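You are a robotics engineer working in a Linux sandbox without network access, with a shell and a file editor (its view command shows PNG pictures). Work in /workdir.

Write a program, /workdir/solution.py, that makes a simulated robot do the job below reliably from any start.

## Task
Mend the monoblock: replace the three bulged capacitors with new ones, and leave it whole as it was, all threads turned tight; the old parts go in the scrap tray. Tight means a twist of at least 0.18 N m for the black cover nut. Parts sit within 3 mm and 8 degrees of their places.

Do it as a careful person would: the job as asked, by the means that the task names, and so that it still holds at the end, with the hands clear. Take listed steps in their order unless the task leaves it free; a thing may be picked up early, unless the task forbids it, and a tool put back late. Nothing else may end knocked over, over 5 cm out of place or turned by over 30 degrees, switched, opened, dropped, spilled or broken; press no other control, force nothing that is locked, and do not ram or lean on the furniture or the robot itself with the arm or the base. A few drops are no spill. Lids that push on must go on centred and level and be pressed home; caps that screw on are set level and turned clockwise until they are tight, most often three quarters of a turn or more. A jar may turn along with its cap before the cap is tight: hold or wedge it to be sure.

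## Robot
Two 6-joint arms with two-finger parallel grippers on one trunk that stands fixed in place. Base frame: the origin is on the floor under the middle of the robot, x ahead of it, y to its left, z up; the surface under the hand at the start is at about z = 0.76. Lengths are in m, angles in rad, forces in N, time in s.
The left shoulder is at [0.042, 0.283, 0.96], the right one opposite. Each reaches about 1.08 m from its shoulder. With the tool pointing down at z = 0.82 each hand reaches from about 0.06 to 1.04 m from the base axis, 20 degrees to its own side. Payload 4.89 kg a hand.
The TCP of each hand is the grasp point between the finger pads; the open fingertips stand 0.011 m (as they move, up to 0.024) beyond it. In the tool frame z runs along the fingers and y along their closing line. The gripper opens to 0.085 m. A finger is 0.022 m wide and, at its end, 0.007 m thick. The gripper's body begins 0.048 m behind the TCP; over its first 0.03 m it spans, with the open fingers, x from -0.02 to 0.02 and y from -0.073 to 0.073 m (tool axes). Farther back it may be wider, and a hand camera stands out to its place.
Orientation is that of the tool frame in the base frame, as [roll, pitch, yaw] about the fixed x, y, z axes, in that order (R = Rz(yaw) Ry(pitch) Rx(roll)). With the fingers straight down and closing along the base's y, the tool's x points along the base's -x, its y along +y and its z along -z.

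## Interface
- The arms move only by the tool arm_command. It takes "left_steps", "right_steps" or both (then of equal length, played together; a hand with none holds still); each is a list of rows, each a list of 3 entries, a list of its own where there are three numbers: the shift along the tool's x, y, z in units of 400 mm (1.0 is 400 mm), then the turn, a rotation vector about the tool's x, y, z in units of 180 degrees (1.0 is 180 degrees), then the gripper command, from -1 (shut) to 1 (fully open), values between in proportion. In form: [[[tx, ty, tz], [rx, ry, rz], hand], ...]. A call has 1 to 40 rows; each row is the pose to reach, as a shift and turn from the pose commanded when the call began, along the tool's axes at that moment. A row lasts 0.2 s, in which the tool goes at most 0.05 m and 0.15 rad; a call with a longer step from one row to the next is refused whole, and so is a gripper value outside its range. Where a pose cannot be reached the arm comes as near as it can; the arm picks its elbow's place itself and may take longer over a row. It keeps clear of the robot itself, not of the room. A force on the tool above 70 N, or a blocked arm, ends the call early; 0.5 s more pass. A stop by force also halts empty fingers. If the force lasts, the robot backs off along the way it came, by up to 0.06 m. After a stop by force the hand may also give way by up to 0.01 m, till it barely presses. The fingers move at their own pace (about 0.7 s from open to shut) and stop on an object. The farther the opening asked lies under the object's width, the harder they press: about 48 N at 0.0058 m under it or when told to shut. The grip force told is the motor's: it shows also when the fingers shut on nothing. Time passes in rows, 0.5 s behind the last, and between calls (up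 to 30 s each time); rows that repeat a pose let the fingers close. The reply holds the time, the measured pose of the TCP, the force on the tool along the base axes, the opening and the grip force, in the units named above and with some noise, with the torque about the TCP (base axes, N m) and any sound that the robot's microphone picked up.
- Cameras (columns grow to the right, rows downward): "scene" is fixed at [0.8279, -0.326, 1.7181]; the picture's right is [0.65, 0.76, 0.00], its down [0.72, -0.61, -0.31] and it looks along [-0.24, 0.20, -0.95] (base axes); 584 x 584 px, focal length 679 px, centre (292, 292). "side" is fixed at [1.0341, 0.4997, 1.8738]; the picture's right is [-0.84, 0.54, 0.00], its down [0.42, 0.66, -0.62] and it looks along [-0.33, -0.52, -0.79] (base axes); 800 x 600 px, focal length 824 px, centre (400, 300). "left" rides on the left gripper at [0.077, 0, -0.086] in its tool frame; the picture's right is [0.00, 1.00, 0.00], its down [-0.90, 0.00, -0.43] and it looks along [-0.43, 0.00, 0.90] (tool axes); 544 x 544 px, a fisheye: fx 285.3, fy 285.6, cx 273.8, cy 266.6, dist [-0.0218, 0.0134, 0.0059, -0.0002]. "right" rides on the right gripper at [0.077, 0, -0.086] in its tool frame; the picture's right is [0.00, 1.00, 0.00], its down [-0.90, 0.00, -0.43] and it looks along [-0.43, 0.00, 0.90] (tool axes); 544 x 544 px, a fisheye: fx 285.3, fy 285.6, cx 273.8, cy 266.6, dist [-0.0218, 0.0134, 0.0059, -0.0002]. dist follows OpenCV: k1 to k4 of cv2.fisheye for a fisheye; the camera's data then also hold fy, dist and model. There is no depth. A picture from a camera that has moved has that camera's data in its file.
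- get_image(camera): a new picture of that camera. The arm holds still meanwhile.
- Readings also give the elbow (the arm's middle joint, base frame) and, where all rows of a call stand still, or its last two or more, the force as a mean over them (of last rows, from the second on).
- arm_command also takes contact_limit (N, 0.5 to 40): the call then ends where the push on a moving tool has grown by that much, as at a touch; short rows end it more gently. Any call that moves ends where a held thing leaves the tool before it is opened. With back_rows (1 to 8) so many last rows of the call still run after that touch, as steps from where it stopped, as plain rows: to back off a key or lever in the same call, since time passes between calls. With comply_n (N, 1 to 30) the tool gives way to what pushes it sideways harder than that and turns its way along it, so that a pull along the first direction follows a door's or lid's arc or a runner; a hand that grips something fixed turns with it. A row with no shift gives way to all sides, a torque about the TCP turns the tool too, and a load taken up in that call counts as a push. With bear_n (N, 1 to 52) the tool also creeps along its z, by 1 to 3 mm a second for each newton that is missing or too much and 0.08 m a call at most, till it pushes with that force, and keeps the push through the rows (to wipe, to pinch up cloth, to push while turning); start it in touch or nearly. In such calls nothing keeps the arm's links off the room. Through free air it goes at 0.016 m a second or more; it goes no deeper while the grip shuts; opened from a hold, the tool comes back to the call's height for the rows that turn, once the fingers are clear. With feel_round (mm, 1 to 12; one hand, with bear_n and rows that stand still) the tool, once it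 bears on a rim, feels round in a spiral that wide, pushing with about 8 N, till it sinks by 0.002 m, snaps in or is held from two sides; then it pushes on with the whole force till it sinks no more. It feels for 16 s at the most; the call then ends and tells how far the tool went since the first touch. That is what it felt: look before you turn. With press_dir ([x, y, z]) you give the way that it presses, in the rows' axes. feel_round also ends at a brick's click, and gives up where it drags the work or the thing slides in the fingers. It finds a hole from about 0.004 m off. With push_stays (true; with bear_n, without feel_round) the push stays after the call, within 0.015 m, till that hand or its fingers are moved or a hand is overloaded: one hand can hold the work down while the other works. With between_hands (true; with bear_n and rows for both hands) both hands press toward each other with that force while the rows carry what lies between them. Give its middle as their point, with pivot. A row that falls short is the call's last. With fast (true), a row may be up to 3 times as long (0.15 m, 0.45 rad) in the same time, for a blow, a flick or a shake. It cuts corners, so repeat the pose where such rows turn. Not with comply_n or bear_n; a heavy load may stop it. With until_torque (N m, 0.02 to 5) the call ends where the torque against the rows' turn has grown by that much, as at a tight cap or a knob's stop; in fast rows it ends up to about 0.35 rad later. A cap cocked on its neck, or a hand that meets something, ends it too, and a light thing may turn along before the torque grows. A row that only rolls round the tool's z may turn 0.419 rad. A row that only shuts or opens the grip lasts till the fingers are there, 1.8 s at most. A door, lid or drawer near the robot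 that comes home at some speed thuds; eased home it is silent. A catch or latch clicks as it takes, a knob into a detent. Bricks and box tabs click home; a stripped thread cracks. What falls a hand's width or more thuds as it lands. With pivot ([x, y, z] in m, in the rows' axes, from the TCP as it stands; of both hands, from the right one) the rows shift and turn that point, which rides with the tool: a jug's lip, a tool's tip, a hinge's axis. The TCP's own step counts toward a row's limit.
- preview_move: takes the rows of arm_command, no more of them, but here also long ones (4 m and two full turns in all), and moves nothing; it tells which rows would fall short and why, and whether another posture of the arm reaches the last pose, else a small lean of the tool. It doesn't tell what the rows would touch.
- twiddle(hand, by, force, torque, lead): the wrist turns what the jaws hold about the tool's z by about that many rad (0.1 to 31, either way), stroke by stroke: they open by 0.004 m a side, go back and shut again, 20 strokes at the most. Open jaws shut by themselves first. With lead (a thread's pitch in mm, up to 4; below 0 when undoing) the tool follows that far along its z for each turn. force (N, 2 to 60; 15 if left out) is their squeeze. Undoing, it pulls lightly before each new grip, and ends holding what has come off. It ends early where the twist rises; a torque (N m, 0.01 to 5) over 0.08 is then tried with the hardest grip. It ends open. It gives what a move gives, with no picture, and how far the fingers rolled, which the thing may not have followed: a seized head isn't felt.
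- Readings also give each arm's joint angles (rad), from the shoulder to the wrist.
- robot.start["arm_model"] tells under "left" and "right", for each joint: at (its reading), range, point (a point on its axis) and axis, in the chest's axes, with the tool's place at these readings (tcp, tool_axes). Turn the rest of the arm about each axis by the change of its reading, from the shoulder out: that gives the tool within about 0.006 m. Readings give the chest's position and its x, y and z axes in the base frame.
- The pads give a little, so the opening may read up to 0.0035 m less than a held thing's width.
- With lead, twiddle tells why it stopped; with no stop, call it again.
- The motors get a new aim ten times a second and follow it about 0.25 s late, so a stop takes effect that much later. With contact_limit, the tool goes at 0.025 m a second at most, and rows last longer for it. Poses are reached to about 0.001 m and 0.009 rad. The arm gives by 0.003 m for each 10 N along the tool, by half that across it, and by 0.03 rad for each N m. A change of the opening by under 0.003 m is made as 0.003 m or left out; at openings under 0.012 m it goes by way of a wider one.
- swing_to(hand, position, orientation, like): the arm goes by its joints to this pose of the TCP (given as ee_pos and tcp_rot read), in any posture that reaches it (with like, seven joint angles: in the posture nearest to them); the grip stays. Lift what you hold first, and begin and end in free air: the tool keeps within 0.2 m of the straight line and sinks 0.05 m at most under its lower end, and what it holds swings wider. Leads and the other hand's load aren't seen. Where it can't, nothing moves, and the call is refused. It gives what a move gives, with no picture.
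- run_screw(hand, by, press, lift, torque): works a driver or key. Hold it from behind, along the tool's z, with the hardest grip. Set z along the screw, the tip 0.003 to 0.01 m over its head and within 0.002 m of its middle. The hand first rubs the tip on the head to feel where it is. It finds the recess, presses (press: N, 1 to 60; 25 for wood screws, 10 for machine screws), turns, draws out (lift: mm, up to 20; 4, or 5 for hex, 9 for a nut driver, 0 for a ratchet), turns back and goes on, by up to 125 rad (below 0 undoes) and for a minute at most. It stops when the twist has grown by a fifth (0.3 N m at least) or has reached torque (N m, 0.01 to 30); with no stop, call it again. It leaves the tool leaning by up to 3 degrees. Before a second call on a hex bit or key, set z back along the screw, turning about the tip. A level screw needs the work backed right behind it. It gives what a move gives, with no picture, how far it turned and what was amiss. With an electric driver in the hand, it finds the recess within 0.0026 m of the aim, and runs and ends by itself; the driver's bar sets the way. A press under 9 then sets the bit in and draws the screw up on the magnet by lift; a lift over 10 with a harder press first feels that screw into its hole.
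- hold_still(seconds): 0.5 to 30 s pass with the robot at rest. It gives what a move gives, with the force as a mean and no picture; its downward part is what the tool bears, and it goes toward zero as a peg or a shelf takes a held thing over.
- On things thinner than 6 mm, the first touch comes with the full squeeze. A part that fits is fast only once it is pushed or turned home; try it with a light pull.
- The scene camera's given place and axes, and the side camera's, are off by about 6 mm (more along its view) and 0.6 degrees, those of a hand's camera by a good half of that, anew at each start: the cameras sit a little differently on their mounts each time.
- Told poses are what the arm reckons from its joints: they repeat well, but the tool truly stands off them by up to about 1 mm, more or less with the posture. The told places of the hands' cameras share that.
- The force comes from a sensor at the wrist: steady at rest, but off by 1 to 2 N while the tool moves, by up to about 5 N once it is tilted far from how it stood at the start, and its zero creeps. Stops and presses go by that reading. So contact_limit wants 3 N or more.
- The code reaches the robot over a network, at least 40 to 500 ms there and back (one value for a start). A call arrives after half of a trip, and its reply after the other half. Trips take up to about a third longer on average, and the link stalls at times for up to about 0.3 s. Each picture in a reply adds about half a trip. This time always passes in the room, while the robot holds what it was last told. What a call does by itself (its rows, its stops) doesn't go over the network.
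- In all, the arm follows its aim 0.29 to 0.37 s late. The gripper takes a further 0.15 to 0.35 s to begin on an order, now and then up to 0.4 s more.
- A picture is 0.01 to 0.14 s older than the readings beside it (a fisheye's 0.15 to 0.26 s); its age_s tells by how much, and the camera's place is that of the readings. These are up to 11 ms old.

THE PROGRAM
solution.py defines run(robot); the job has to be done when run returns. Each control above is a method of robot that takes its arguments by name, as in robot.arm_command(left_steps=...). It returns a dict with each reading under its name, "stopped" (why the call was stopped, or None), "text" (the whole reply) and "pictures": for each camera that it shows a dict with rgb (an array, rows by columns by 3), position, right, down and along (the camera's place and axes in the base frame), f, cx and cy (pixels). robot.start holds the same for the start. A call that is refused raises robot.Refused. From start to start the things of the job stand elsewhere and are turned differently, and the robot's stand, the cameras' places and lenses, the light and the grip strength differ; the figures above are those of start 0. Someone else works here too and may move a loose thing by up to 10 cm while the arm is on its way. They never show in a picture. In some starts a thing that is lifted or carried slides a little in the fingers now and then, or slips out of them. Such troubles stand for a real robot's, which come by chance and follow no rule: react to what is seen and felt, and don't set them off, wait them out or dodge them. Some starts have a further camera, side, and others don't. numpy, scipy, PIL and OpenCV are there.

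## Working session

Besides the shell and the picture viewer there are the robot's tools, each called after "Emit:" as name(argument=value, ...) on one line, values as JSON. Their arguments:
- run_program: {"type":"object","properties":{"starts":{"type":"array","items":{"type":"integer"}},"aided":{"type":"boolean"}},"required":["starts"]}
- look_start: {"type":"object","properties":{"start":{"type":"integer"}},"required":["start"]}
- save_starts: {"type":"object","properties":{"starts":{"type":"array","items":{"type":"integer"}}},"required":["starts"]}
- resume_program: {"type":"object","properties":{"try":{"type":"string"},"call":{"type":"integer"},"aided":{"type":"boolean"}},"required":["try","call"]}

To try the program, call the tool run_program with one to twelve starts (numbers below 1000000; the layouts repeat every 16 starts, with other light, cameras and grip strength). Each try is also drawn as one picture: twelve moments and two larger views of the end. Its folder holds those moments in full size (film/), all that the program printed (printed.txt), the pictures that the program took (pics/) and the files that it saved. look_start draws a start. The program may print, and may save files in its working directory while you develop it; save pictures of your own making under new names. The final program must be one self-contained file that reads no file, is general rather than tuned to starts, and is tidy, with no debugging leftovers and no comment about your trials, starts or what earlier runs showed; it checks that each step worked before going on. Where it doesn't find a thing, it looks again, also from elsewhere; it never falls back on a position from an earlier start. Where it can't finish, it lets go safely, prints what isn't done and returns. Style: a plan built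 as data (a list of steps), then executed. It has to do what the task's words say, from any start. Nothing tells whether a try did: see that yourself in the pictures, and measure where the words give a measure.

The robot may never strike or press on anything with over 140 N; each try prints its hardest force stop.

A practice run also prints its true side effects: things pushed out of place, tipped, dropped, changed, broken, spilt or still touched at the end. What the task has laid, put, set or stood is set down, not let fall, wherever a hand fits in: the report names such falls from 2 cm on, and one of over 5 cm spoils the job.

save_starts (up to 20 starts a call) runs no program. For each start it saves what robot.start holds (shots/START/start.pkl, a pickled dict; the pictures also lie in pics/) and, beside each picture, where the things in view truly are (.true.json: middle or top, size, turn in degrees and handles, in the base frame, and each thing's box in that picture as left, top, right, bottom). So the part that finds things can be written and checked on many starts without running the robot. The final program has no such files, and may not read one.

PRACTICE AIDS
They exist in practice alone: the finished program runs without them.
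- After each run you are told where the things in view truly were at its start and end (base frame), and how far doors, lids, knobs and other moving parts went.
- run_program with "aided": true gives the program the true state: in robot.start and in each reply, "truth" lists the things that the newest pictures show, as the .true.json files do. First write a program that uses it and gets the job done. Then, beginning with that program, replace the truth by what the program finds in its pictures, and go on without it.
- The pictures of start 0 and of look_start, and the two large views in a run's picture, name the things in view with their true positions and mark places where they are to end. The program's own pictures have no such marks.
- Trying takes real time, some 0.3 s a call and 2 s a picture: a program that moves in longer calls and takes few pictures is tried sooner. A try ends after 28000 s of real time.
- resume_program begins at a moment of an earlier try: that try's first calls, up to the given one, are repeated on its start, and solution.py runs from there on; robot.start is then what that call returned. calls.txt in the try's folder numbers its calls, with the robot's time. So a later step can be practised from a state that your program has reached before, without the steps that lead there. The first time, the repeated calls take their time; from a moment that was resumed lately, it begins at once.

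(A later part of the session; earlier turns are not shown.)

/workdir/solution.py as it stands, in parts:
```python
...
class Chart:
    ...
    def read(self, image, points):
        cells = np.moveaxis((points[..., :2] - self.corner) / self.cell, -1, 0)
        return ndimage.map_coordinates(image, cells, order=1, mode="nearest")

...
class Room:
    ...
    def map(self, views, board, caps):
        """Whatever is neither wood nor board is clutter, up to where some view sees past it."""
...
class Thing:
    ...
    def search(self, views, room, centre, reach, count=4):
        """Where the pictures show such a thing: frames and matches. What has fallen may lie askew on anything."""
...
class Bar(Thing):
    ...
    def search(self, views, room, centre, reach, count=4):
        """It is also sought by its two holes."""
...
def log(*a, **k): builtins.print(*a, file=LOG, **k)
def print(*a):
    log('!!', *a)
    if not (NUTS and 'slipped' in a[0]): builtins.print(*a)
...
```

Emit:
run_program(starts=[80,81,82,83,87,89,91,92,94,95], aided=true)

```text
start 80: the program ran to its end; ended at 1208 s after 644 calls; force stops 0; side effects: none; picture: runs/033_start80/film.png
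truly, at the start (base frame, m): finned cover middle [0.738, -0.01, 0.835], turned -90.0 degrees; new capacitor middle [0.645, -0.253, 0.784], turned 47.0 degrees; new capacitor middle [0.845, -0.189, 0.778], turned -49.0 degrees; new capacitor middle [0.646, -0.161, 0.784], turned 46.0 degrees; black cover nut middle [0.738, 0.073, 0.855], turned -90.0 degrees; black cover nut middle [0.738, -0.093, 0.855], turned -90.0 degrees; scrap tray top [0.723, -0.342, 0.776], turned -90.0 degrees; scrap tray middle [0.723, -0.342, 0.784], turned -90.0 degrees; monoblock chassis middle [0.738, -0.006, 0.813], turned -90.0 degrees; sponge middle [0.9, -0.32, 0.776]; teal job board middle [0.708, -0.03, 0.772], turned -90.0 degrees; yellow wiping cloth middle [0.94, -0.509, 0.761], its own corners [[0.849, -0.451, 0.761], [0.851, -0.455, 0.763], [1.01, -0.432, 0.762], [1.009, -0.431, 0.761]], 52% lying open
truly, at the end (base frame, m): finned cover middle [0.738, -0.011, 0.835], turned -90.0 degrees; new capacitor middle [0.645, -0.253, 0.785], turned 47.0 degrees; new capacitor middle [0.845, -0.189, 0.778], turned -49.0 degrees; new capacitor middle [0.646, -0.161, 0.785], turned 46.0 degrees; black cover nut middle [0.737, 0.073, 0.86], turned -140.0 degrees; black cover nut middle [0.738, -0.093, 0.86], turned 57.0 degrees; scrap tray top [0.723, -0.342, 0.776], turned -90.0 degrees; monoblock chassis middle [0.738, -0.007, 0.813], turned -90.0 degrees; teal job board middle [0.708, -0.03, 0.772], turned -90.0 degrees; block battery middle [0.87, -0.151, 0.768], turned -80.0 degrees; insulating tape middle [0.89, -0.05, 0.769], turned -90.0 degrees; block battery middle [0.929, -0.171, 0.768], turned -110.0 degrees; pliers middle [0.94, 0.042, 0.768], turned -10.0 degrees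; insulating tape middle [0.97, -0.06, 0.769], turned -90.0 degrees; scrap tray middle [0.723, -0.342, 0.784], turned -90.0 degrees; glass fuse middle [1.0, -0.15, 0.763], turned -90.0 degrees
ALL OK
LEFT 15 t 1208.2

start 81: the program ran to its end; ended at 817 s after 397 calls; force stops 0; side effects: none; picture: runs/033_start81/film.png
truly, at the start (base frame, m): finned cover middle [0.738, -0.06, 0.835], turned -90.0 degrees; new capacitor middle [0.641, -0.3, 0.784], turned 63.0 degrees; new capacitor middle [0.84, -0.197, 0.772], turned -6.0 degrees; new capacitor middle [0.644, 0.015, 0.784], turned 39.0 degrees; black cover nut middle [0.738, 0.023, 0.855], turned -90.0 degrees; black cover nut middle [0.738, -0.143, 0.855], turned -90.0 degrees; scrap tray top [0.723, -0.392, 0.776], turned -90.0 degrees; scrap tray middle [0.723, -0.392, 0.784], turned -90.0 degrees; monoblock chassis middle [0.738, -0.057, 0.813], turned -90.0 degrees; teal job board middle [0.708, -0.08, 0.772], turned -90.0 degrees
truly, at the end (base frame, m): finned cover middle [0.738, -0.06, 0.835], turned -90.0 degrees; new capacitor middle [0.642, -0.299, 0.785], turned 63.0 degrees; new capacitor middle [0.84, -0.197, 0.772], turned -6.0 degrees; new capacitor middle [0.645, 0.016, 0.785], turned 39.0 degrees; black cover nut middle [0.738, 0.054, 0.779], turned -58.0 degrees; black cover nut middle [0.758, 0.101, 0.779], turned -75.0 degrees; scrap tray top [0.723, -0.392, 0.776], turned -90.0 degrees; cross screwdriver middle [0.94, 0.14, 0.775], turned -6.0 degrees; flat screwdriver middle [0.95, 0.085, 0.775], turned 5.0 degrees; steel parts dish middle [0.92, 0.32, 0.781], turned -90.0 degrees; monoblock chassis middle [0.738, -0.057, 0.813], turned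 -90.0 degrees; pliers middle [0.94, -0.008, 0.768], turned -10.0 degrees; teal job board middle [0.708, -0.08, 0.772], turned -90.0 degrees; insulating tape middle [0.89, -0.1, 0.769], turned -90.0 degrees; old timer board middle [1.075, 0.15, 0.764], turned -65.0 degrees; steel cup middle [0.89, 0.46, 0.785], turned -90.0 degrees
on L: the cover nut is not to be seen
on L: the cover nut is not to be seen
on L: the cover nut is not to be seen
on L: the cover nut is not to be seen
on L: the cover nut is not to be seen
FAILED 2 on L
LEFT 15 t 817.1

start 82: the program ran to its end; ended at 1338 s after 682 calls; force stops 0; side effects: none; picture: runs/033_start82/film.png
truly, at the start (base frame, m): finned cover middle [0.838, -0.01, 0.835], turned -90.0 degrees; new capacitor middle [0.824, -0.142, 0.784], turned 87.0 degrees; new capacitor middle [0.736, -0.165, 0.784], turned -55.0 degrees; new capacitor middle [0.946, 0.022, 0.772], turned 31.0 degrees; black cover nut middle [0.838, 0.073, 0.855], turned -90.0 degrees; black cover nut middle [0.838, -0.093, 0.855], turned -90.0 degrees; scrap tray top [0.825, -0.326, 0.776], turned 70.0 degrees; scrap tray middle [0.825, -0.326, 0.784], turned 70.0 degrees
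truly, at the end (base frame, m): finned cover middle [0.838, -0.011, 0.835], turned -90.0 degrees; new capacitor middle [0.824, -0.141, 0.785], turned 88.0 degrees; new capacitor middle [0.737, -0.166, 0.785], turned -55.0 degrees; new capacitor middle [0.946, 0.022, 0.772], turned 31.0 degrees; black cover nut middle [0.838, 0.072, 0.86], turned -112.0 degrees; black cover nut middle [0.838, -0.094, 0.86], turned -58.0 degrees; scrap tray top [0.825, -0.326, 0.776], turned 70.0 degrees; monoblock chassis middle [0.838, -0.007, 0.813], turned -90.0 degrees; teal job board middle [0.808, -0.03, 0.772], turned -90.0 degrees; block battery middle [0.97, -0.152, 0.768], turned -80.0 degrees; insulating tape middle [0.99, -0.05, 0.769], turned -90.0 degrees; block battery middle [1.029, -0.172, 0.768], turned -110.0 degrees; scrap tray middle [0.825, -0.326, 0.784], turned 70.0 degrees; pliers middle [1.04, 0.042, 0.768], turned -10.0 degrees; insulating tape middle [1.07, -0.06, 0.769], turned -90.0 degrees; glass fuse middle [1.1, -0.15, 0.763], turned -90.0 degrees
on R: the cover nut is no longer where it was
ALL OK
LEFT 15 t 1337.8

start 83: the program ran to its end; ended at 1510 s after 701 calls; force stops 0; side effects: none; picture: runs/033_start83/film.png
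truly, at the start (base frame, m): finned cover middle [0.788, -0.01, 0.835], turned -90.0 degrees; new capacitor middle [0.73, -0.142, 0.785], turned 73.0 degrees; new capacitor middle [0.673, -0.082, 0.785], turned 21.0 degrees; new capacitor middle [0.691, -0.247, 0.785], turned -57.0 degrees; black cover nut middle [0.788, 0.073, 0.855], turned -90.0 degrees; black cover nut middle [0.788, -0.093, 0.855], turned -90.0 degrees; scrap tray top [0.773, -0.342, 0.776], turned -90.0 degrees; scrap tray middle [0.773, -0.342, 0.784], turned -90.0 degrees; monoblock chassis middle [0.788, -0.007, 0.813], turned -90.0 degrees; teal job board middle [0.758, -0.03, 0.772], turned -90.0 degrees; sponge middle [0.95, -0.32, 0.776]; block battery middle [0.92, -0.152, 0.768], turned -80.0 degrees
truly, at the end (base frame, m): finned cover middle [0.789, -0.01, 0.835], turned -90.0 degrees; new capacitor middle [0.73, -0.142, 0.785], turned 73.0 degrees; new capacitor middle [0.673, -0.082, 0.785], turned 21.0 degrees; new capacitor middle [0.691, -0.247, 0.785], turned -57.0 degrees; black cover nut middle [0.789, 0.073, 0.86], turned 129.0 degrees; black cover nut middle [0.789, -0.093, 0.86], turned 17.0 degrees; scrap tray top [0.773, -0.342, 0.776], turned -90.0 degrees; monoblock chassis middle [0.789, -0.006, 0.813], turned -90.0 degrees; teal job board middle [0.758, -0.03, 0.772], turned -90.0 degrees; block battery middle [0.92, -0.152, 0.768], turned -80.0 degrees; insulating tape middle [0.94, -0.05, 0.769], turned -90.0 degrees; block battery middle [0.979, -0.172, 0.768], turned -110.0 degrees; pliers middle [0.99, 0.042, 0.768], turned -10.0 degrees; insulating tape middle [1.02, -0.06, 0.769], turned -90.0 degrees; scrap tray middle [0.773, -0.342, 0.784], turned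 -90.0 degrees; glass fuse middle [1.05, -0.15, 0.763], turned -90.0 degrees
ALL OK
LEFT 15 t 1510.3

start 87: the program ran to its end; ended at 1343 s after 662 calls; force stops 0; side effects: none; picture: runs/033_start87/film.png
truly, at the start (base frame, m): finned cover middle [0.838, -0.01, 0.835], turned -90.0 degrees; new capacitor middle [0.723, -0.184, 0.785], turned 25.0 degrees; new capacitor middle [0.946, 0.009, 0.772], turned -159.0 degrees; new capacitor middle [0.781, -0.145, 0.785], turned -30.0 degrees; black cover nut middle [0.838, 0.073, 0.855], turned -90.0 degrees; black cover nut middle [0.838, -0.093, 0.855], turned -90.0 degrees; scrap tray top [0.769, -0.316, 0.776], turned -88.0 degrees; scrap tray middle [0.769, -0.316, 0.784], turned -88.0 degrees
truly, at the end (base frame, m): finned cover middle [0.839, -0.011, 0.835], turned -90.0 degrees; new capacitor middle [0.723, -0.184, 0.785], turned 25.0 degrees; new capacitor middle [0.946, 0.009, 0.772], turned -159.0 degrees; new capacitor middle [0.781, -0.145, 0.785], turned -30.0 degrees; black cover nut middle [0.839, 0.072, 0.86], turned -147.0 degrees; black cover nut middle [0.839, -0.094, 0.86], turned -145.0 degrees; scrap tray top [0.769, -0.316, 0.776], turned -88.0 degrees; monoblock chassis middle [0.839, -0.007, 0.813], turned -90.0 degrees; teal job board middle [0.808, -0.03, 0.772], turned -90.0 degrees; block battery middle [0.97, -0.152, 0.768], turned -80.0 degrees; insulating tape middle [0.99, -0.05, 0.769], turned -90.0 degrees; block battery middle [1.029, -0.172, 0.768], turned -110.0 degrees; scrap tray middle [0.769, -0.316, 0.784], turned -88.0 degrees; pliers middle [1.04, 0.042, 0.768], turned -10.0 degrees; insulating tape middle [1.07, -0.06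, 0.769], turned -90.0 degrees; glass fuse middle [1.1, -0.15, 0.763], turned -90.0 degrees
ALL OK
LEFT 15 t 1343.0

start 89: the program ran to its end; ended at 1254 s after 694 calls; force stops 0; side effects: none; picture: runs/033_start89/film.png
truly, at the start (base frame, m): finned cover middle [0.688, -0.06, 0.835], turned -90.0 degrees; new capacitor middle [0.767, -0.327, 0.785], turned 175.0 degrees; new capacitor middle [0.793, -0.14, 0.772], turned 122.0 degrees; new capacitor middle [0.678, -0.29, 0.784], turned -17.0 degrees; black cover nut middle [0.688, 0.023, 0.855], turned -90.0 degrees; black cover nut middle [0.688, -0.143, 0.855], turned -90.0 degrees; scrap tray top [0.647, -0.373, 0.776], turned -91.0 degrees; scrap tray middle [0.647, -0.373, 0.784], turned -91.0 degrees; monoblock chassis middle [0.688, -0.057, 0.813], turned -90.0 degrees; teal job board middle [0.658, -0.08, 0.772], turned -90.0 degrees; sponge middle [0.85, -0.37, 0.776]; block battery middle [0.82, -0.201, 0.768], turned -80.0 degrees; yellow wiping cloth middle [0.89, -0.559, 0.761], its own corners [[0.799, -0.501, 0.761], [0.801, -0.505, 0.763], [0.96, -0.482, 0.762], [0.959, -0.481, 0.761]], 52% lying open; block battery middle [0.879, -0.221, 0.768], turned -110.0 degrees
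truly, at the end (base frame, m): finned cover middle [0.688, -0.06, 0.835], turned -90.0 degrees; new capacitor middle [0.768, -0.327, 0.785], turned 175.0 degrees; new capacitor middle [0.793, -0.14, 0.772], turned 122.0 degrees; new capacitor middle [0.678, -0.29, 0.784], turned -16.0 degrees; black cover nut middle [0.688, 0.022, 0.86], turned -139.0 degrees; black cover nut middle [0.688, -0.143, 0.86], turned -121.0 degrees; scrap tray top [0.647, -0.373, 0.776], turned -91.0 degrees; monoblock chassis middle [0.688, -0.057, 0.813], turned -90.0 degrees; teal job board middle [0.658, -0.08, 0.772], turned -90.0 degrees; block battery middle [0.82, -0.201, 0.768], turned -80.0 degrees; insulating tape middle [0.84, -0.1, 0.769], turned -90.0 degrees; block battery middle [0.879, -0.221, 0.768], turned -110.0 degrees; scrap tray middle [0.647, -0.373, 0.784], turned -91.0 degrees; pliers middle [0.89, -0.008, 0.768], turned -10.0 degrees; insulating tape middle [0.92, -0.11, 0.769], turned -90.0 degrees; glass fuse middle [0.95, -0.2, 0.763], turned -90.0 degrees
on L: the cover nut is no longer where it was
on R: the cover nut is no longer where it was
on R: the cover nut is no longer where it was
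on R: the cover nut is no longer where it was
ALL OK
LEFT 15 t 1254.4

start 91: the program ran to its end; ended at 1842 s after 941 calls; force stops 0; side effects: none; picture: runs/033_start91/film.png
truly, at the start (base frame, m): finned cover middle [0.888, -0.11, 0.835], turned -90.0 degrees; new capacitor middle [0.986, -0.2, 0.778], turned -106.0 degrees; new capacitor middle [0.779, -0.14, 0.784], turned -10.0 degrees; new capacitor middle [0.787, -0.296, 0.784], turned 14.0 degrees; black cover nut middle [0.888, -0.027, 0.855], turned -90.0 degrees; black cover nut middle [0.888, -0.193, 0.855], turned -90.0 degrees; scrap tray top [0.873, -0.442, 0.776], turned -90.0 degrees; scrap tray middle [0.873, -0.442, 0.784], turned -90.0 degrees
truly, at the end (base frame, m): finned cover middle [0.888, -0.112, 0.835], turned -90.0 degrees; new capacitor middle [0.986, -0.2, 0.778], turned -106.0 degrees; new capacitor middle [0.78, -0.141, 0.785], turned -10.0 degrees; new capacitor middle [0.788, -0.297, 0.785], turned 14.0 degrees; black cover nut middle [0.888, -0.029, 0.86], turned -46.0 degrees; black cover nut middle [0.888, -0.195, 0.86], turned -70.0 degrees; scrap tray top [0.873, -0.443, 0.776], turned -90.0 degrees; monoblock chassis middle [0.888, -0.108, 0.813], turned -90.0 degrees; teal job board middle [0.858, -0.131, 0.772], turned -90.0 degrees; block battery middle [1.02, -0.251, 0.768], turned -80.0 degrees; insulating tape middle [1.04, -0.15, 0.769], turned -90.0 degrees; block battery middle [1.079, -0.271, 0.768], turned -110.0 degrees; pliers middle [1.09, -0.058, 0.768], turned -10.0 degrees; insulating tape middle [1.12, -0.16, 0.769], turned -90.0 degrees; scrap tray middle [0.873, -0.443, 0.784], turned -90.0 degrees; glass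 fuse middle [1.15, -0.25, 0.763], turned -90.0 degrees
off R: the cover nut is not to be seen
off R: the cover nut is not to be seen
off R: the cover nut lies where the hands cannot take it
ALL OK
LEFT 15 t 1841.6

start 92: the program ran to its end; ended at 1226 s after 543 calls; force stops 0; side effects: ca nut1 on the floor; picture: runs/033_start92/film.png
truly, at the start (base frame, m): finned cover middle [0.788, -0.01, 0.835], turned -90.0 degrees; new capacitor middle [0.897, 0.027, 0.772], turned 77.0 degrees; new capacitor middle [0.661, -0.083, 0.784], turned 60.0 degrees; new capacitor middle [0.747, -0.159, 0.784], turned -63.0 degrees; black cover nut middle [0.788, 0.073, 0.855], turned -90.0 degrees; black cover nut middle [0.788, -0.093, 0.855], turned -90.0 degrees; scrap tray top [0.773, -0.342, 0.776], turned -90.0 degrees; scrap tray middle [0.773, -0.342, 0.784], turned -90.0 degrees; sponge middle [0.95, -0.32, 0.776]; yellow wiping cloth middle [0.99, -0.509, 0.761], its own corners [[0.899, -0.451, 0.761], [0.9, -0.455, 0.763], [1.06, -0.433, 0.762], [1.059, -0.431, 0.761]], 52% lying open; monoblock chassis middle [0.788, -0.007, 0.813], turned -90.0 degrees; teal job board middle [0.758, -0.03, 0.772], turned -90.0 degrees; block battery middle [0.92, -0.152, 0.768], turned -80.0 degrees
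truly, at the end (base frame, m): finned cover middle [0.788, -0.01, 0.835], turned -90.0 degrees; new capacitor middle [0.897, 0.027, 0.772], turned 77.0 degrees; new capacitor middle [0.662, -0.082, 0.785], turned 60.0 degrees; new capacitor middle [0.748, -0.16, 0.785], turned -63.0 degrees; black cover nut middle [0.788, 0.072, 0.86], turned -124.0 degrees; black cover nut middle [-0.926, 2.073, 0.012], turned -30.0 degrees; scrap tray top [0.773, -0.342, 0.776], turned -90.0 degrees; flat screwdriver middle [1.0, 0.135, 0.775], turned 5.0 degrees; cross screwdriver middle [0.99, 0.19, 0.775], turned -6.0 degrees; pliers middle [0.99, 0.042, 0.768], turned -10.0 degrees; insulating tape middle [0.94, -0.05, 0.769], turned -90.0 degrees; old timer board middle [1.125, 0.2, 0.764], turned -65.0 degrees; monoblock chassis middle [0.788, -0.007, 0.813], turned -90.0 degrees; insulating tape middle [1.02, -0.06, 0.769], turned -90.0 degrees; steel parts dish middle [0.97, 0.37, 0.781], turned -90.0 degrees; teal job board middle [0.758, -0.03, 0.772], turned -90.0 degrees
on R: the cover nut is not to be seen
on R: the cover nut is not to be seen
on R: the cover nut is not to be seen
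on R: the cover nut is not to be seen
on R: the cover nut is not to be seen
FAILED 5 on R
LEFT 15 t 1225.0

start 94: the program ran to its end; ended at 1256 s after 649 calls; force stops 0; side effects: none; picture: runs/033_start94/film.png
truly, at the start (base frame, m): finned cover middle [0.788, -0.06, 0.835], turned -90.0 degrees; new capacitor middle [0.832, -0.184, 0.785], turned 52.0 degrees; new capacitor middle [0.845, -0.281, 0.785], turned 158.0 degrees; new capacitor middle [0.896, 0.013, 0.772], turned 160.0 degrees; black cover nut middle [0.788, 0.023, 0.855], turned -90.0 degrees; black cover nut middle [0.788, -0.143, 0.855], turned -90.0 degrees; scrap tray top [0.773, -0.392, 0.776], turned -90.0 degrees; scrap tray middle [0.773, -0.392, 0.784], turned -90.0 degrees; monoblock chassis middle [0.788, -0.057, 0.813], turned -90.0 degrees; teal job board middle [0.758, -0.08, 0.772], turned -90.0 degrees
truly, at the end (base frame, m): finned cover middle [0.788, -0.06, 0.835], turned -90.0 degrees; new capacitor middle [0.832, -0.184, 0.785], turned 52.0 degrees; new capacitor middle [0.845, -0.282, 0.785], turned 158.0 degrees; new capacitor middle [0.896, 0.013, 0.772], turned 160.0 degrees; black cover nut middle [0.788, 0.023, 0.86], turned -52.0 degrees; black cover nut middle [0.788, -0.143, 0.86], turned -4.0 degrees; scrap tray top [0.773, -0.392, 0.776], turned -90.0 degrees; monoblock chassis middle [0.788, -0.057, 0.813], turned -90.0 degrees; teal job board middle [0.758, -0.08, 0.772], turned -90.0 degrees; block battery middle [0.92, -0.201, 0.768], turned -80.0 degrees; insulating tape middle [0.94, -0.1, 0.769], turned -90.0 degrees; block battery middle [0.979, -0.221, 0.768], turned -110.0 degrees; pliers middle [0.99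, -0.008, 0.768], turned -10.0 degrees; insulating tape middle [1.02, -0.11, 0.769], turned -90.0 degrees; scrap tray middle [0.773, -0.392, 0.784], turned -90.0 degrees; glass fuse middle [1.05, -0.2, 0.763], turned -90.0 degrees
on L: the cover nut is no longer where it was
ALL OK
LEFT 15 t 1255.9

start 95: the program ran to its end; ended at 1583 s after 718 calls; force stops 0; side effects: none; picture: runs/033_start95/film.png
truly, at the start (base frame, m): finned cover middle [0.738, -0.01, 0.835], turned -90.0 degrees; new capacitor middle [0.779, 0.152, 0.785], turned -40.0 degrees; new capacitor middle [0.621, -0.05, 0.785], turned 23.0 degrees; new capacitor middle [0.601, -0.219, 0.784], turned 81.0 degrees; black cover nut middle [0.738, 0.073, 0.855], turned -90.0 degrees; black cover nut middle [0.738, -0.093, 0.855], turned -90.0 degrees; scrap tray top [0.724, -0.327, 0.776], turned 91.0 degrees; scrap tray middle [0.724, -0.327, 0.784], turned 91.0 degrees; sponge middle [0.9, -0.32, 0.776]; monoblock chassis middle [0.738, -0.007, 0.813], turned -90.0 degrees
truly, at the end (base frame, m): finned cover middle [0.736, -0.012, 0.835], turned -90.0 degrees; new capacitor middle [0.779, 0.152, 0.785], turned -40.0 degrees; new capacitor middle [0.621, -0.051, 0.785], turned 23.0 degrees; new capacitor middle [0.601, -0.219, 0.784], turned 81.0 degrees; black cover nut middle [0.738, 0.072, 0.86], turned -82.0 degrees; black cover nut middle [0.737, -0.094, 0.86], turned 4.0 degrees; scrap tray top [0.724, -0.327, 0.776], turned 91.0 degrees; monoblock chassis middle [0.737, -0.008, 0.813], turned -90.0 degrees; teal job board middle [0.708, -0.03, 0.772], turned -90.0 degrees; block battery middle [0.87, -0.152, 0.768], turned -80.0 degrees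; insulating tape middle [0.89, -0.05, 0.769], turned -90.0 degrees; block battery middle [0.929, -0.172, 0.768], turned -110.0 degrees; scrap tray middle [0.724, -0.327, 0.784], turned 91.0 degrees; pliers middle [0.94, 0.042, 0.768], turned -10.0 degrees; insulating tape middle [0.97, -0.06, 0.769], turned -90.0 degrees; glass fuse middle [1.0, -0.15, 0.763], turned -90.0 degrees
on R: the cover nut does not come to lie flat
ALL OK
LEFT 15 t 1582.4
```

```bash
cd /workdir; cp final_v1.py solution.py; cat > tmp/t40.py <<'EOF'
import glob,re,sys
n=0
for r in sorted(glob.glob(f'/workdir/runs/{sys.argv[1]}_*/log.txt')):
    L=open(r).read().split('\n'); C=None; out=[]
    for i,l in enumerate(L):
        if C is None and (m:=re.search(r'locate \w+ cover<(\S+) (\S+)',l)): C=[float(m[1]),float(m[2]),0.772]
        if 'DROPPED' in l:
            n+=1
            p=[round(100*(float(x)-c)) for x,c in zip(re.search(r'<(\S+) (\S+) (\S+)',l).groups(),C)]
            nxt=next((m for m in L[i+1:] if (m.startswith('   locate') and 'cover nut' in m) or 'not to be seen' in m),'')
            m=re.search(r'<(\S+) (\S+) (\S+) .*\s(\S+)\s*\]',nxt)
            out.append('%s>%s'%(','.join(map(str,p)),(','.join(str(round(100*(float(x)-c))) for x,c in zip(m.groups(),C))+'/'+m[4]) if m else 'LOST'))
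    print(r[14:25],' '.join(out))
print(n)
EOF
python3 tmp/t40.py 033; for s in 81 91 92 95 89; do echo "--- $s"; grep -n -E '^==|^!!' runs/033_start$s/log.txt | grep -v slipped | cut -c1-110 | tail -n +4 | head -28; done
```

```text
033_start80 -4,16,1>5,16,0/1. 3,16,1>5,16,0/1. 0,8,11>-3,27,1/-0.02 -1,1,12>-1,4,9/0.01 -4,16,2>-5,16,1/0.06 -3,12,12>-3,14,0/1. -4,16,2>-4,16,0/1. -1,-3,11>-2,2,8/1.
033_start81 2,16,4>2,16,0/1. -1,20,2>-1,20,0/1. 0,9,10>LOST
033_start82 -8,16,7>-8,16,0/1. -3,16,0>-1,16,0/1. 0,8,11>0,8,8/1. -3,0,11>-4,3,8/0.75 -8,16,9>-8,16,0/1. -9,17,2>-5,19,0/1. -8,16,4>-8,16,0/1. -5,8,11>-6,11,0/1.
033_start83 -4,16,2>-3,16,1/-0.01 1,16,2>4,17,1/-0.99 0,11,10>-1,13,0/1. -1,1,11>-2,3,8/1. -4,16,0>-5,18,0/1. -4,14,11>-5,16,0/1. -4,16,7>-4,16,0/1. -3,8,11>-2,12,1/-1.
033_start87 -8,16,2>-8,16,0/1. -3,16,0>-1,16,0/1. 0,8,11>0,8,8/1. -2,-3,12>-2,0,7/1. -8,16,1>-7,14,0/1. -4,5,11>-5,6,8/1. -8,15,1>-6,14,0/1. -5,9,11>-7,13,0/1.
033_start89 -4,16,2>-4,16,0/1. 1,16,10>1,13,0/1. 1,13,9>1,13,0/1. -3,7,11>-4,13,1/-1. -4,16,12>-3,9,8/1. -4,15,12>-4,17,0/1. -4,16,12>-3,12,0/1. -4,16,0>0,16,0/1.
033_start91 -6,16,4>-6,16,0/1. -9,20,0>-10,14,0/1. -6,12,10>-9,13,0/1. -1,-3,11>-2,1,8/1. -6,16,2>-6,19,1/-1. -5,21,2>-5,23,0/1. -6,16,2>-6,16,0/1. -4,7,11>-4,16,0/1.
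033_start92 -4,16,12>-2,9,8/1. 1,16,8>1,16,0/1. 1,15,8>1,15,0/1. -3,12,12>-4,14,0/1. -4,16,1>-5,18,0/1. -3,6,11>LOST
033_start94 -4,16,7>-4,16,0/1. 1,18,2>1,18,0/1. 0,12,9>0,13,0/1. -2,4,12>-3,7,8/1. -4,16,2>-5,13,1/-0.99 -4,22,0>-4,22,0/1. -4,16,12>-3,9,8/1. -3,10,11>-4,14,0/1.
033_start95 -7,25,2>-7,25,0/1. -4,29,0>-4,29,0/1. -2,16,7>-2,19,0/1. -2,3,12>0,6,9/-0.99 -7,25,2>-7,25,0/1. -3,5,11>-4,13,1/-1. -7,25,0>-11,13,0/1. -5,2,12>-11,3,0/1.
73
--- 81
42:== test 0 off R call 38 wall 188
100:!! DROPPED cover nut <0.7585 0.0999 0.8159 y-90.3 z[-0. -0.  1.]>
119:== test 1 off L call 102 wall 399
175:!! DROPPED cover nut <0.7284 0.1404 0.7929 y-90.2 z[ 0. -0.  1.]>
187:== test 2 on L call 157 wall 565
214:!! DROPPED cover nut <0.7375 0.0294 0.8766 y122.7 z[-0. -0.  1.]>
261:!! on L: the cover nut is not to be seen
310:!! on L: the cover nut is not to be seen
353:!! on L: the cover nut is not to be seen
396:!! on L: the cover nut is not to be seen
439:!! on L: the cover nut is not to be seen
440:!! LEFT 15 t 817.1
--- 91
42:== test 0 off R call 38 wall 189
97:!! DROPPED cover nut <0.8278 0.0498 0.8164 y-89.9 z[-0. -0.  1.]>
116:== test 1 off L call 100 wall 401
251:!! DROPPED cover nut <0.7975 0.0902 0.7766 y90.1 z[ 0.01 -0.    1.  ]>
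277:== test 2 on L call 237 wall 860
303:!! DROPPED cover nut <0.8232 0.0094 0.8689 y-149.9 z[0.02 0.02 1.  ]>
365:== test 3 on R call 307 wall 1011
391:!! DROPPED cover nut <0.8748 -0.1419 0.8855 y79.1 z[-0. -0.  1.]>
522:== test 4 off R call 431 wall 1271
544:!! DROPPED cover nut <0.8276 0.0492 0.7912 y-89.9 z[0. 0. 1.]>
662:!! off R: the cover nut is not to be seen
717:!! off R: the cover nut is not to be seen
769:!! off R: the cover nut lies where the hands cannot take it
835:== test 5 on R call 711 wall 2074
866:!! DROPPED cover nut <0.8349 0.0959 0.7907 y33.9 z[ 0.07 -0.03  1.  ]>
964:== test 6 off R call 813 wall 2284
987:!! DROPPED cover nut <0.8281 0.0497 0.7914 y-90.1 z[ 0. -0.  1.]>
1000:== test 7 on R call 840 wall 2344
1030:!! DROPPED cover nut <0.8493 -0.0364 0.8864 y46.0 z[0.01 0.   1.  ]>
1127:!! LEFT 15 t 1841.6
--- 92
42:== test 0 off R call 38 wall 212
102:!! DROPPED cover nut <0.7468 0.1499 0.8876 y-89.8 z[ 0.01 -0.    1.  ]>
152:== test 1 off L call 128 wall 505
207:!! DROPPED cover nut <0.7974 0.1512 0.8480 y-89.9 z[0. 0. 1.]>
225:== test 2 on L call 189 wall 730
251:!! DROPPED cover nut <0.7962 0.1375 0.8546 y29.9 z[0. 0. 1.]>
312:== test 3 on R call 258 wall 910
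340:!! DROPPED cover nut <0.7540 0.1080 0.8874 y38.3 z[-0.01  0.    1.  ]>
403:== test 4 off R call 331 wall 1078
429:!! DROPPED cover nut <0.7470 0.1509 0.7773 y-89.9 z[0. 0. 1.]>
455:== test 5 on R call 369 wall 1160
481:!! DROPPED cover nut <0.7603 0.0504 0.8869 y-46.2 z[0.01 0.   1.  ]>
517:!! on R: the cover nut is not to be seen
548:!! on R: the cover nut is not to be seen
579:!! on R: the cover nut is not to be seen
610:!! on R: the cover nut is not to be seen
641:!! on R: the cover nut is not to be seen
642:!! LEFT 15 t 1225.0
--- 95
42:== test 0 off R call 38 wall 197
97:!! DROPPED cover nut <0.6675 0.2393 0.7915 y-89.9 z[0. 0. 1.]>
110:== test 1 off L call 94 wall 422
173:!! DROPPED cover nut <0.6974 0.2797 0.7705 y-0.2 z[0. 0. 1.]>
181:== test 2 on L call 151 wall 625
210:!! DROPPED cover nut <0.7225 0.1531 0.8455 y81.5 z[ 0. -0.  1.]>
271:== test 3 on R call 223 wall 809
298:!! DROPPED cover nut <0.7144 0.0174 0.8876 y74.0 z[-0.01  0.    1.  ]>
440:!! on R: the cover nut does not come to lie flat
529:== test 4 off R call 425 wall 1327
557:!! DROPPED cover nut <0.6665 0.2393 0.7904 y-89.9 z[-0.  0.  1.]>
570:== test 5 on R call 456 wall 1407
598:!! DROPPED cover nut <0.7076 0.0432 0.8862 y74.2 z[ 0.01 -0.    1.  ]>
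763:== test 6 off R call 609 wall 1807
791:!! DROPPED cover nut <0.6672 0.2401 0.7769 y-90.1 z[-0. -0.  1.]>
811:== test 7 on R call 644 wall 1894
837:!! DROPPED cover nut <0.6848 0.0050 0.8874 y25.6 z[-0. -0.  1.]>
903:!! LEFT 15 t 1582.4
--- 89
42:== test 0 off R call 38 wall 207
125:!! DROPPED cover nut <0.6480 0.0999 0.7920 y0.1 z[ 0. -0.  1.]>
137:== test 1 off L call 117 wall 457
194:!! DROPPED cover nut <0.6985 0.0998 0.8764 y-90.1 z[ 0. -0.  1.]>
212:== test 2 on L call 179 wall 683
238:!! DROPPED cover nut <0.6937 0.0673 0.8644 y29.9 z[-0. -0.  1.]>
275:!! on L: the cover nut is no longer where it was
322:== test 3 on R call 265 wall 872
352:!! DROPPED cover nut <0.6622 0.0124 0.8866 y28.7 z[0.01 0.01 1.  ]>
481:== test 4 off R call 392 wall 1163
505:!! DROPPED cover nut <0.6482 0.0995 0.8876 y-90.2 z[ 0. -0.  1.]>
555:== test 5 on R call 450 wall 1305
582:!! DROPPED cover nut <0.6486 0.0946 0.8872 y10.3 z[ 0. -0.  1.]>
645:== test 6 off R call 522 wall 1481
670:!! DROPPED cover nut <0.6484 0.0999 0.8871 y-90.0 z[0. 0. 1.]>
689:== test 7 on R call 557 wall 1574
711:!! on R: the cover nut is no longer where it was
735:!! on R: the cover nut is no longer where it was
759:!! on R: the cover nut is no longer where it was
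796:!! DROPPED cover nut <0.6476 0.0998 0.7762 y0.2 z[-0.01 -0.01  1.  ]>
871:!! LEFT 15 t 1254.4
```

```bash
cd /workdir; md5sum solution.py final_v1.py; ls; ls runs | tail -30; wc -l dev/*.py final_v1.py
```

```text
02c79dba81f63b8dbf921ec36e13076c  solution.py
02c79dba81f63b8dbf921ec36e13076c  final_v1.py
__pycache__
dev
dev_bak1
dev_bak2
dev_bak3
dev_bak4
dev_bak5
dev_bak6
dev_bak7
final_v1.py
keep
mk.sh
pics
runs
shots
solution.py
start0
tmp
031_start62
031_start64
031_start65
031_start66
031_start67
031_start68
031_start69
031_start70
031_start71
031_start73
032_start100
032_start101
032_start102
032_start103
032_start104
032_start105
032_start106
032_start107
032_start108
032_start109
033_start80
033_start81
033_start82
033_start83
033_start87
033_start89
033_start91
033_start92
033_start94
033_start95
   191 dev/a_core.py
   228 dev/b_hand.py
   243 dev/c_see.py
   195 dev/d_space.py
   178 dev/dbg.py
   439 dev/e_things.py
   219 dev/f_skills.py
   575 dev/g_job.py
    49 dev/h_run.py
    62 dev/lib0.py
    21 dev/x1.py
    49 dev/x2.py
    15 dev/x3.py
    24 dev/x4.py
  2115 final_v1.py
  4603 total
```

```bash
cd /workdir; for f in dev/*.py; do b=$(basename $f); diff dev_bak7/$b $f > /dev/null || { echo "#### $b"; diff dev_bak7/$b $f; }; done
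```

```text
#### a_core.py
0a1,5
> """Mends the monoblock: opens it, swaps its three bulged capacitors for new ones, and closes it tight again.
> 
> The list of steps is built by plan() and executed by run(), at the end of this file.
> """
> 
#### dbg.py
7c7,9
< def print(*a): log('!!', *a); builtins.print(*a)
---
> def print(*a):
>     log('!!', *a)
>     if not (NUTS and 'slipped' in a[0]): builtins.print(*a)
92a95
>         if NUTS and STEP[0] == 3: return nut_test(job)
103a107,119
> NUTS = 0
> def nut_test(job):
>     global DROP
>     def on(nut):
>         if nut.mounted: return
>         hand, half = job.start_thread(nut)
>         hand.grip(nut.width + 0.011); hand.slide(backed(hand.aim, 0.025), 0.014)
>     DROP = 1.0
>     a, b = job.nuts
>     for k, (name, f, nut) in enumerate(([('off R', job.unscrew, a), ('off L', job.unscrew, b), ('on L', on, b), ('on R', on, a)] + [('off R', job.unscrew, a), ('on R', on, a)] * 3)[:NUTS]):
>         DROPS.clear(); log('== test', k, name, 'call', COUNT[0], 'wall %d' % (time.time() - T0))
>         if not _carry_out(job, name, f, nut): builtins.print('FAILED', k, name); return False
>     builtins.print('ALL OK'); return False
126c142
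<     FUSE[0] = int(DICE[0].integers(8, 24)) + max(0, 0 if thing.name != 'cover' else int(DICE[0].integers(0, 14))) if DICE[0].random() < DROP * 0.5 ** DROPS.get(thing.name, 0) else None
---
>     FUSE[0] = int(DICE[0].integers(8, 24)) + max(0, 0 if thing.name != 'cover' else int(DICE[0].integers(0, 14))) if DICE[0].random() < DROP * (0 if NUTS else 0.5) ** DROPS.get(thing.name, 0) else None
#### g_job.py
126a127,140
>     def waiting_costs(self, thing, home, frames):
>         """What it costs that a part from home waits at each of the frames. A nut may roll, so it keeps off the bench's edge."""
>         places, rim = frames[:, :3, 3], thing.balls()[::3, :3]
>         if thing is self.cover:
>             costs = self.crowding(frames, rim, 0.16)
>         elif thing is self.bar:
>             home = vec(self.board.frame[0, 3] - 0.085, home[1] + 0.3 * (home[1] - self.chassis.frame[1, 3]), home[2])
>             costs = self.crowding(frames, rim, 0.06)
>         else:
>             home = vec(self.board.frame[0, 3] - 0.015, home[1:])
>             costs = self.crowding(frames, rim, 0.12) + 3 * np.maximum(home[0] - places[:, 0], 0)
>             costs += sum(4 * np.maximum(0.035 - outline_distance(nut.solids()[0], places), 0) for nut in self.nuts if nut is not thing)
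>         return costs + np.linalg.norm(places - home, axis=1)
> 
129,134c143,145
<         thing, home = hand.held, (hand.now @ hand.hold)[:3, 3]
<         rim = thing.balls()[:, :3]
<         frames = self.room.free_spots(rim, thing.looks[0].colour, yaw_of(self.board.frame) + np.arange(4) * QUARTER, 0.012)
<         if thing is not self.cover:
<             home[:2] = self.board.frame[0, 3] - 0.085, home[1] + 0.3 * (home[1] - self.chassis.frame[1, 3])
<         costs = np.linalg.norm(frames[:, :3, 3] - home, axis=1) + self.crowding(frames, rim[::3], 0.16 if thing is self.cover else 0.06)
---
>         thing, turns = hand.held, yaw_of(self.board.frame) + np.arange(4) * QUARTER
>         frames = self.room.free_spots(thing.balls()[:, :3], thing.looks[0].colour, turns, 0.012)
>         costs = self.waiting_costs(thing, (hand.now @ hand.hold)[:3, 3], frames)
136c147
<             costs += 10 * np.maximum(np.linalg.norm((frames[:, :3, 3] - taker.chain.base)[:, :2], axis=1) - 0.87, 0)
---
>             costs += 10 * np.maximum(np.linalg.norm((frames[:, :3, 3] - taker.chain.base)[:, :2], axis=1) - 0.9, 0)
306c317
<                     return self.put_aside(hand)
---
>                     return self.put_aside(hand, taker=hand)
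447,448c458,459
<     def stand(self, hand):
<         """Stands the held capacitor with its pins in a foam strip's slot; tells whether that could be done."""
---
>     def stripe_shows(self, hand):
>         """Reads which way the held capacitor's stripe faces; tells whether that could be done."""
453,454c464,479
<         elif hand.hold[2, 2] < 0.9:
<             return False
---
>         return marked is not None
> 
>     def foam_berth(self, hand, hold):
>         """A frame in a foam strip at which the hand can stand a capacitor that it holds so, or None."""
>         frames = np.concatenate([foam.berths() for foam in self.foams])
>         return next(self.berths(hand, hold, Cap.width + 0.016, frames, np.zeros(len(frames))), None)
> 
>     def stand(self, hand):
>         """Stands the held capacitor with its pins in a foam strip's slot; tells whether that could be done.
>         A top that is too dark to be read is first turned up to the light."""
>         if not self.stripe_shows(hand) and hand.hold[2, 2] < 0.9:
>             if (upright := self.foam_berth(hand, hand.hold)) is None:
>                 return False
>             self.bring(hand, upright, Cap.PINS + 0.02)
>             if not self.stripe_shows(hand):
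>                 return False
479,480c504
<             frames = np.concatenate([foam.berths() for foam in self.foams])
<             return any(True for _ in self.berths(hand, inverse(grasp), Cap.width + 0.016, frames, np.zeros(len(frames))))
---
>             return self.foam_berth(hand, inverse(grasp)) is not None
```

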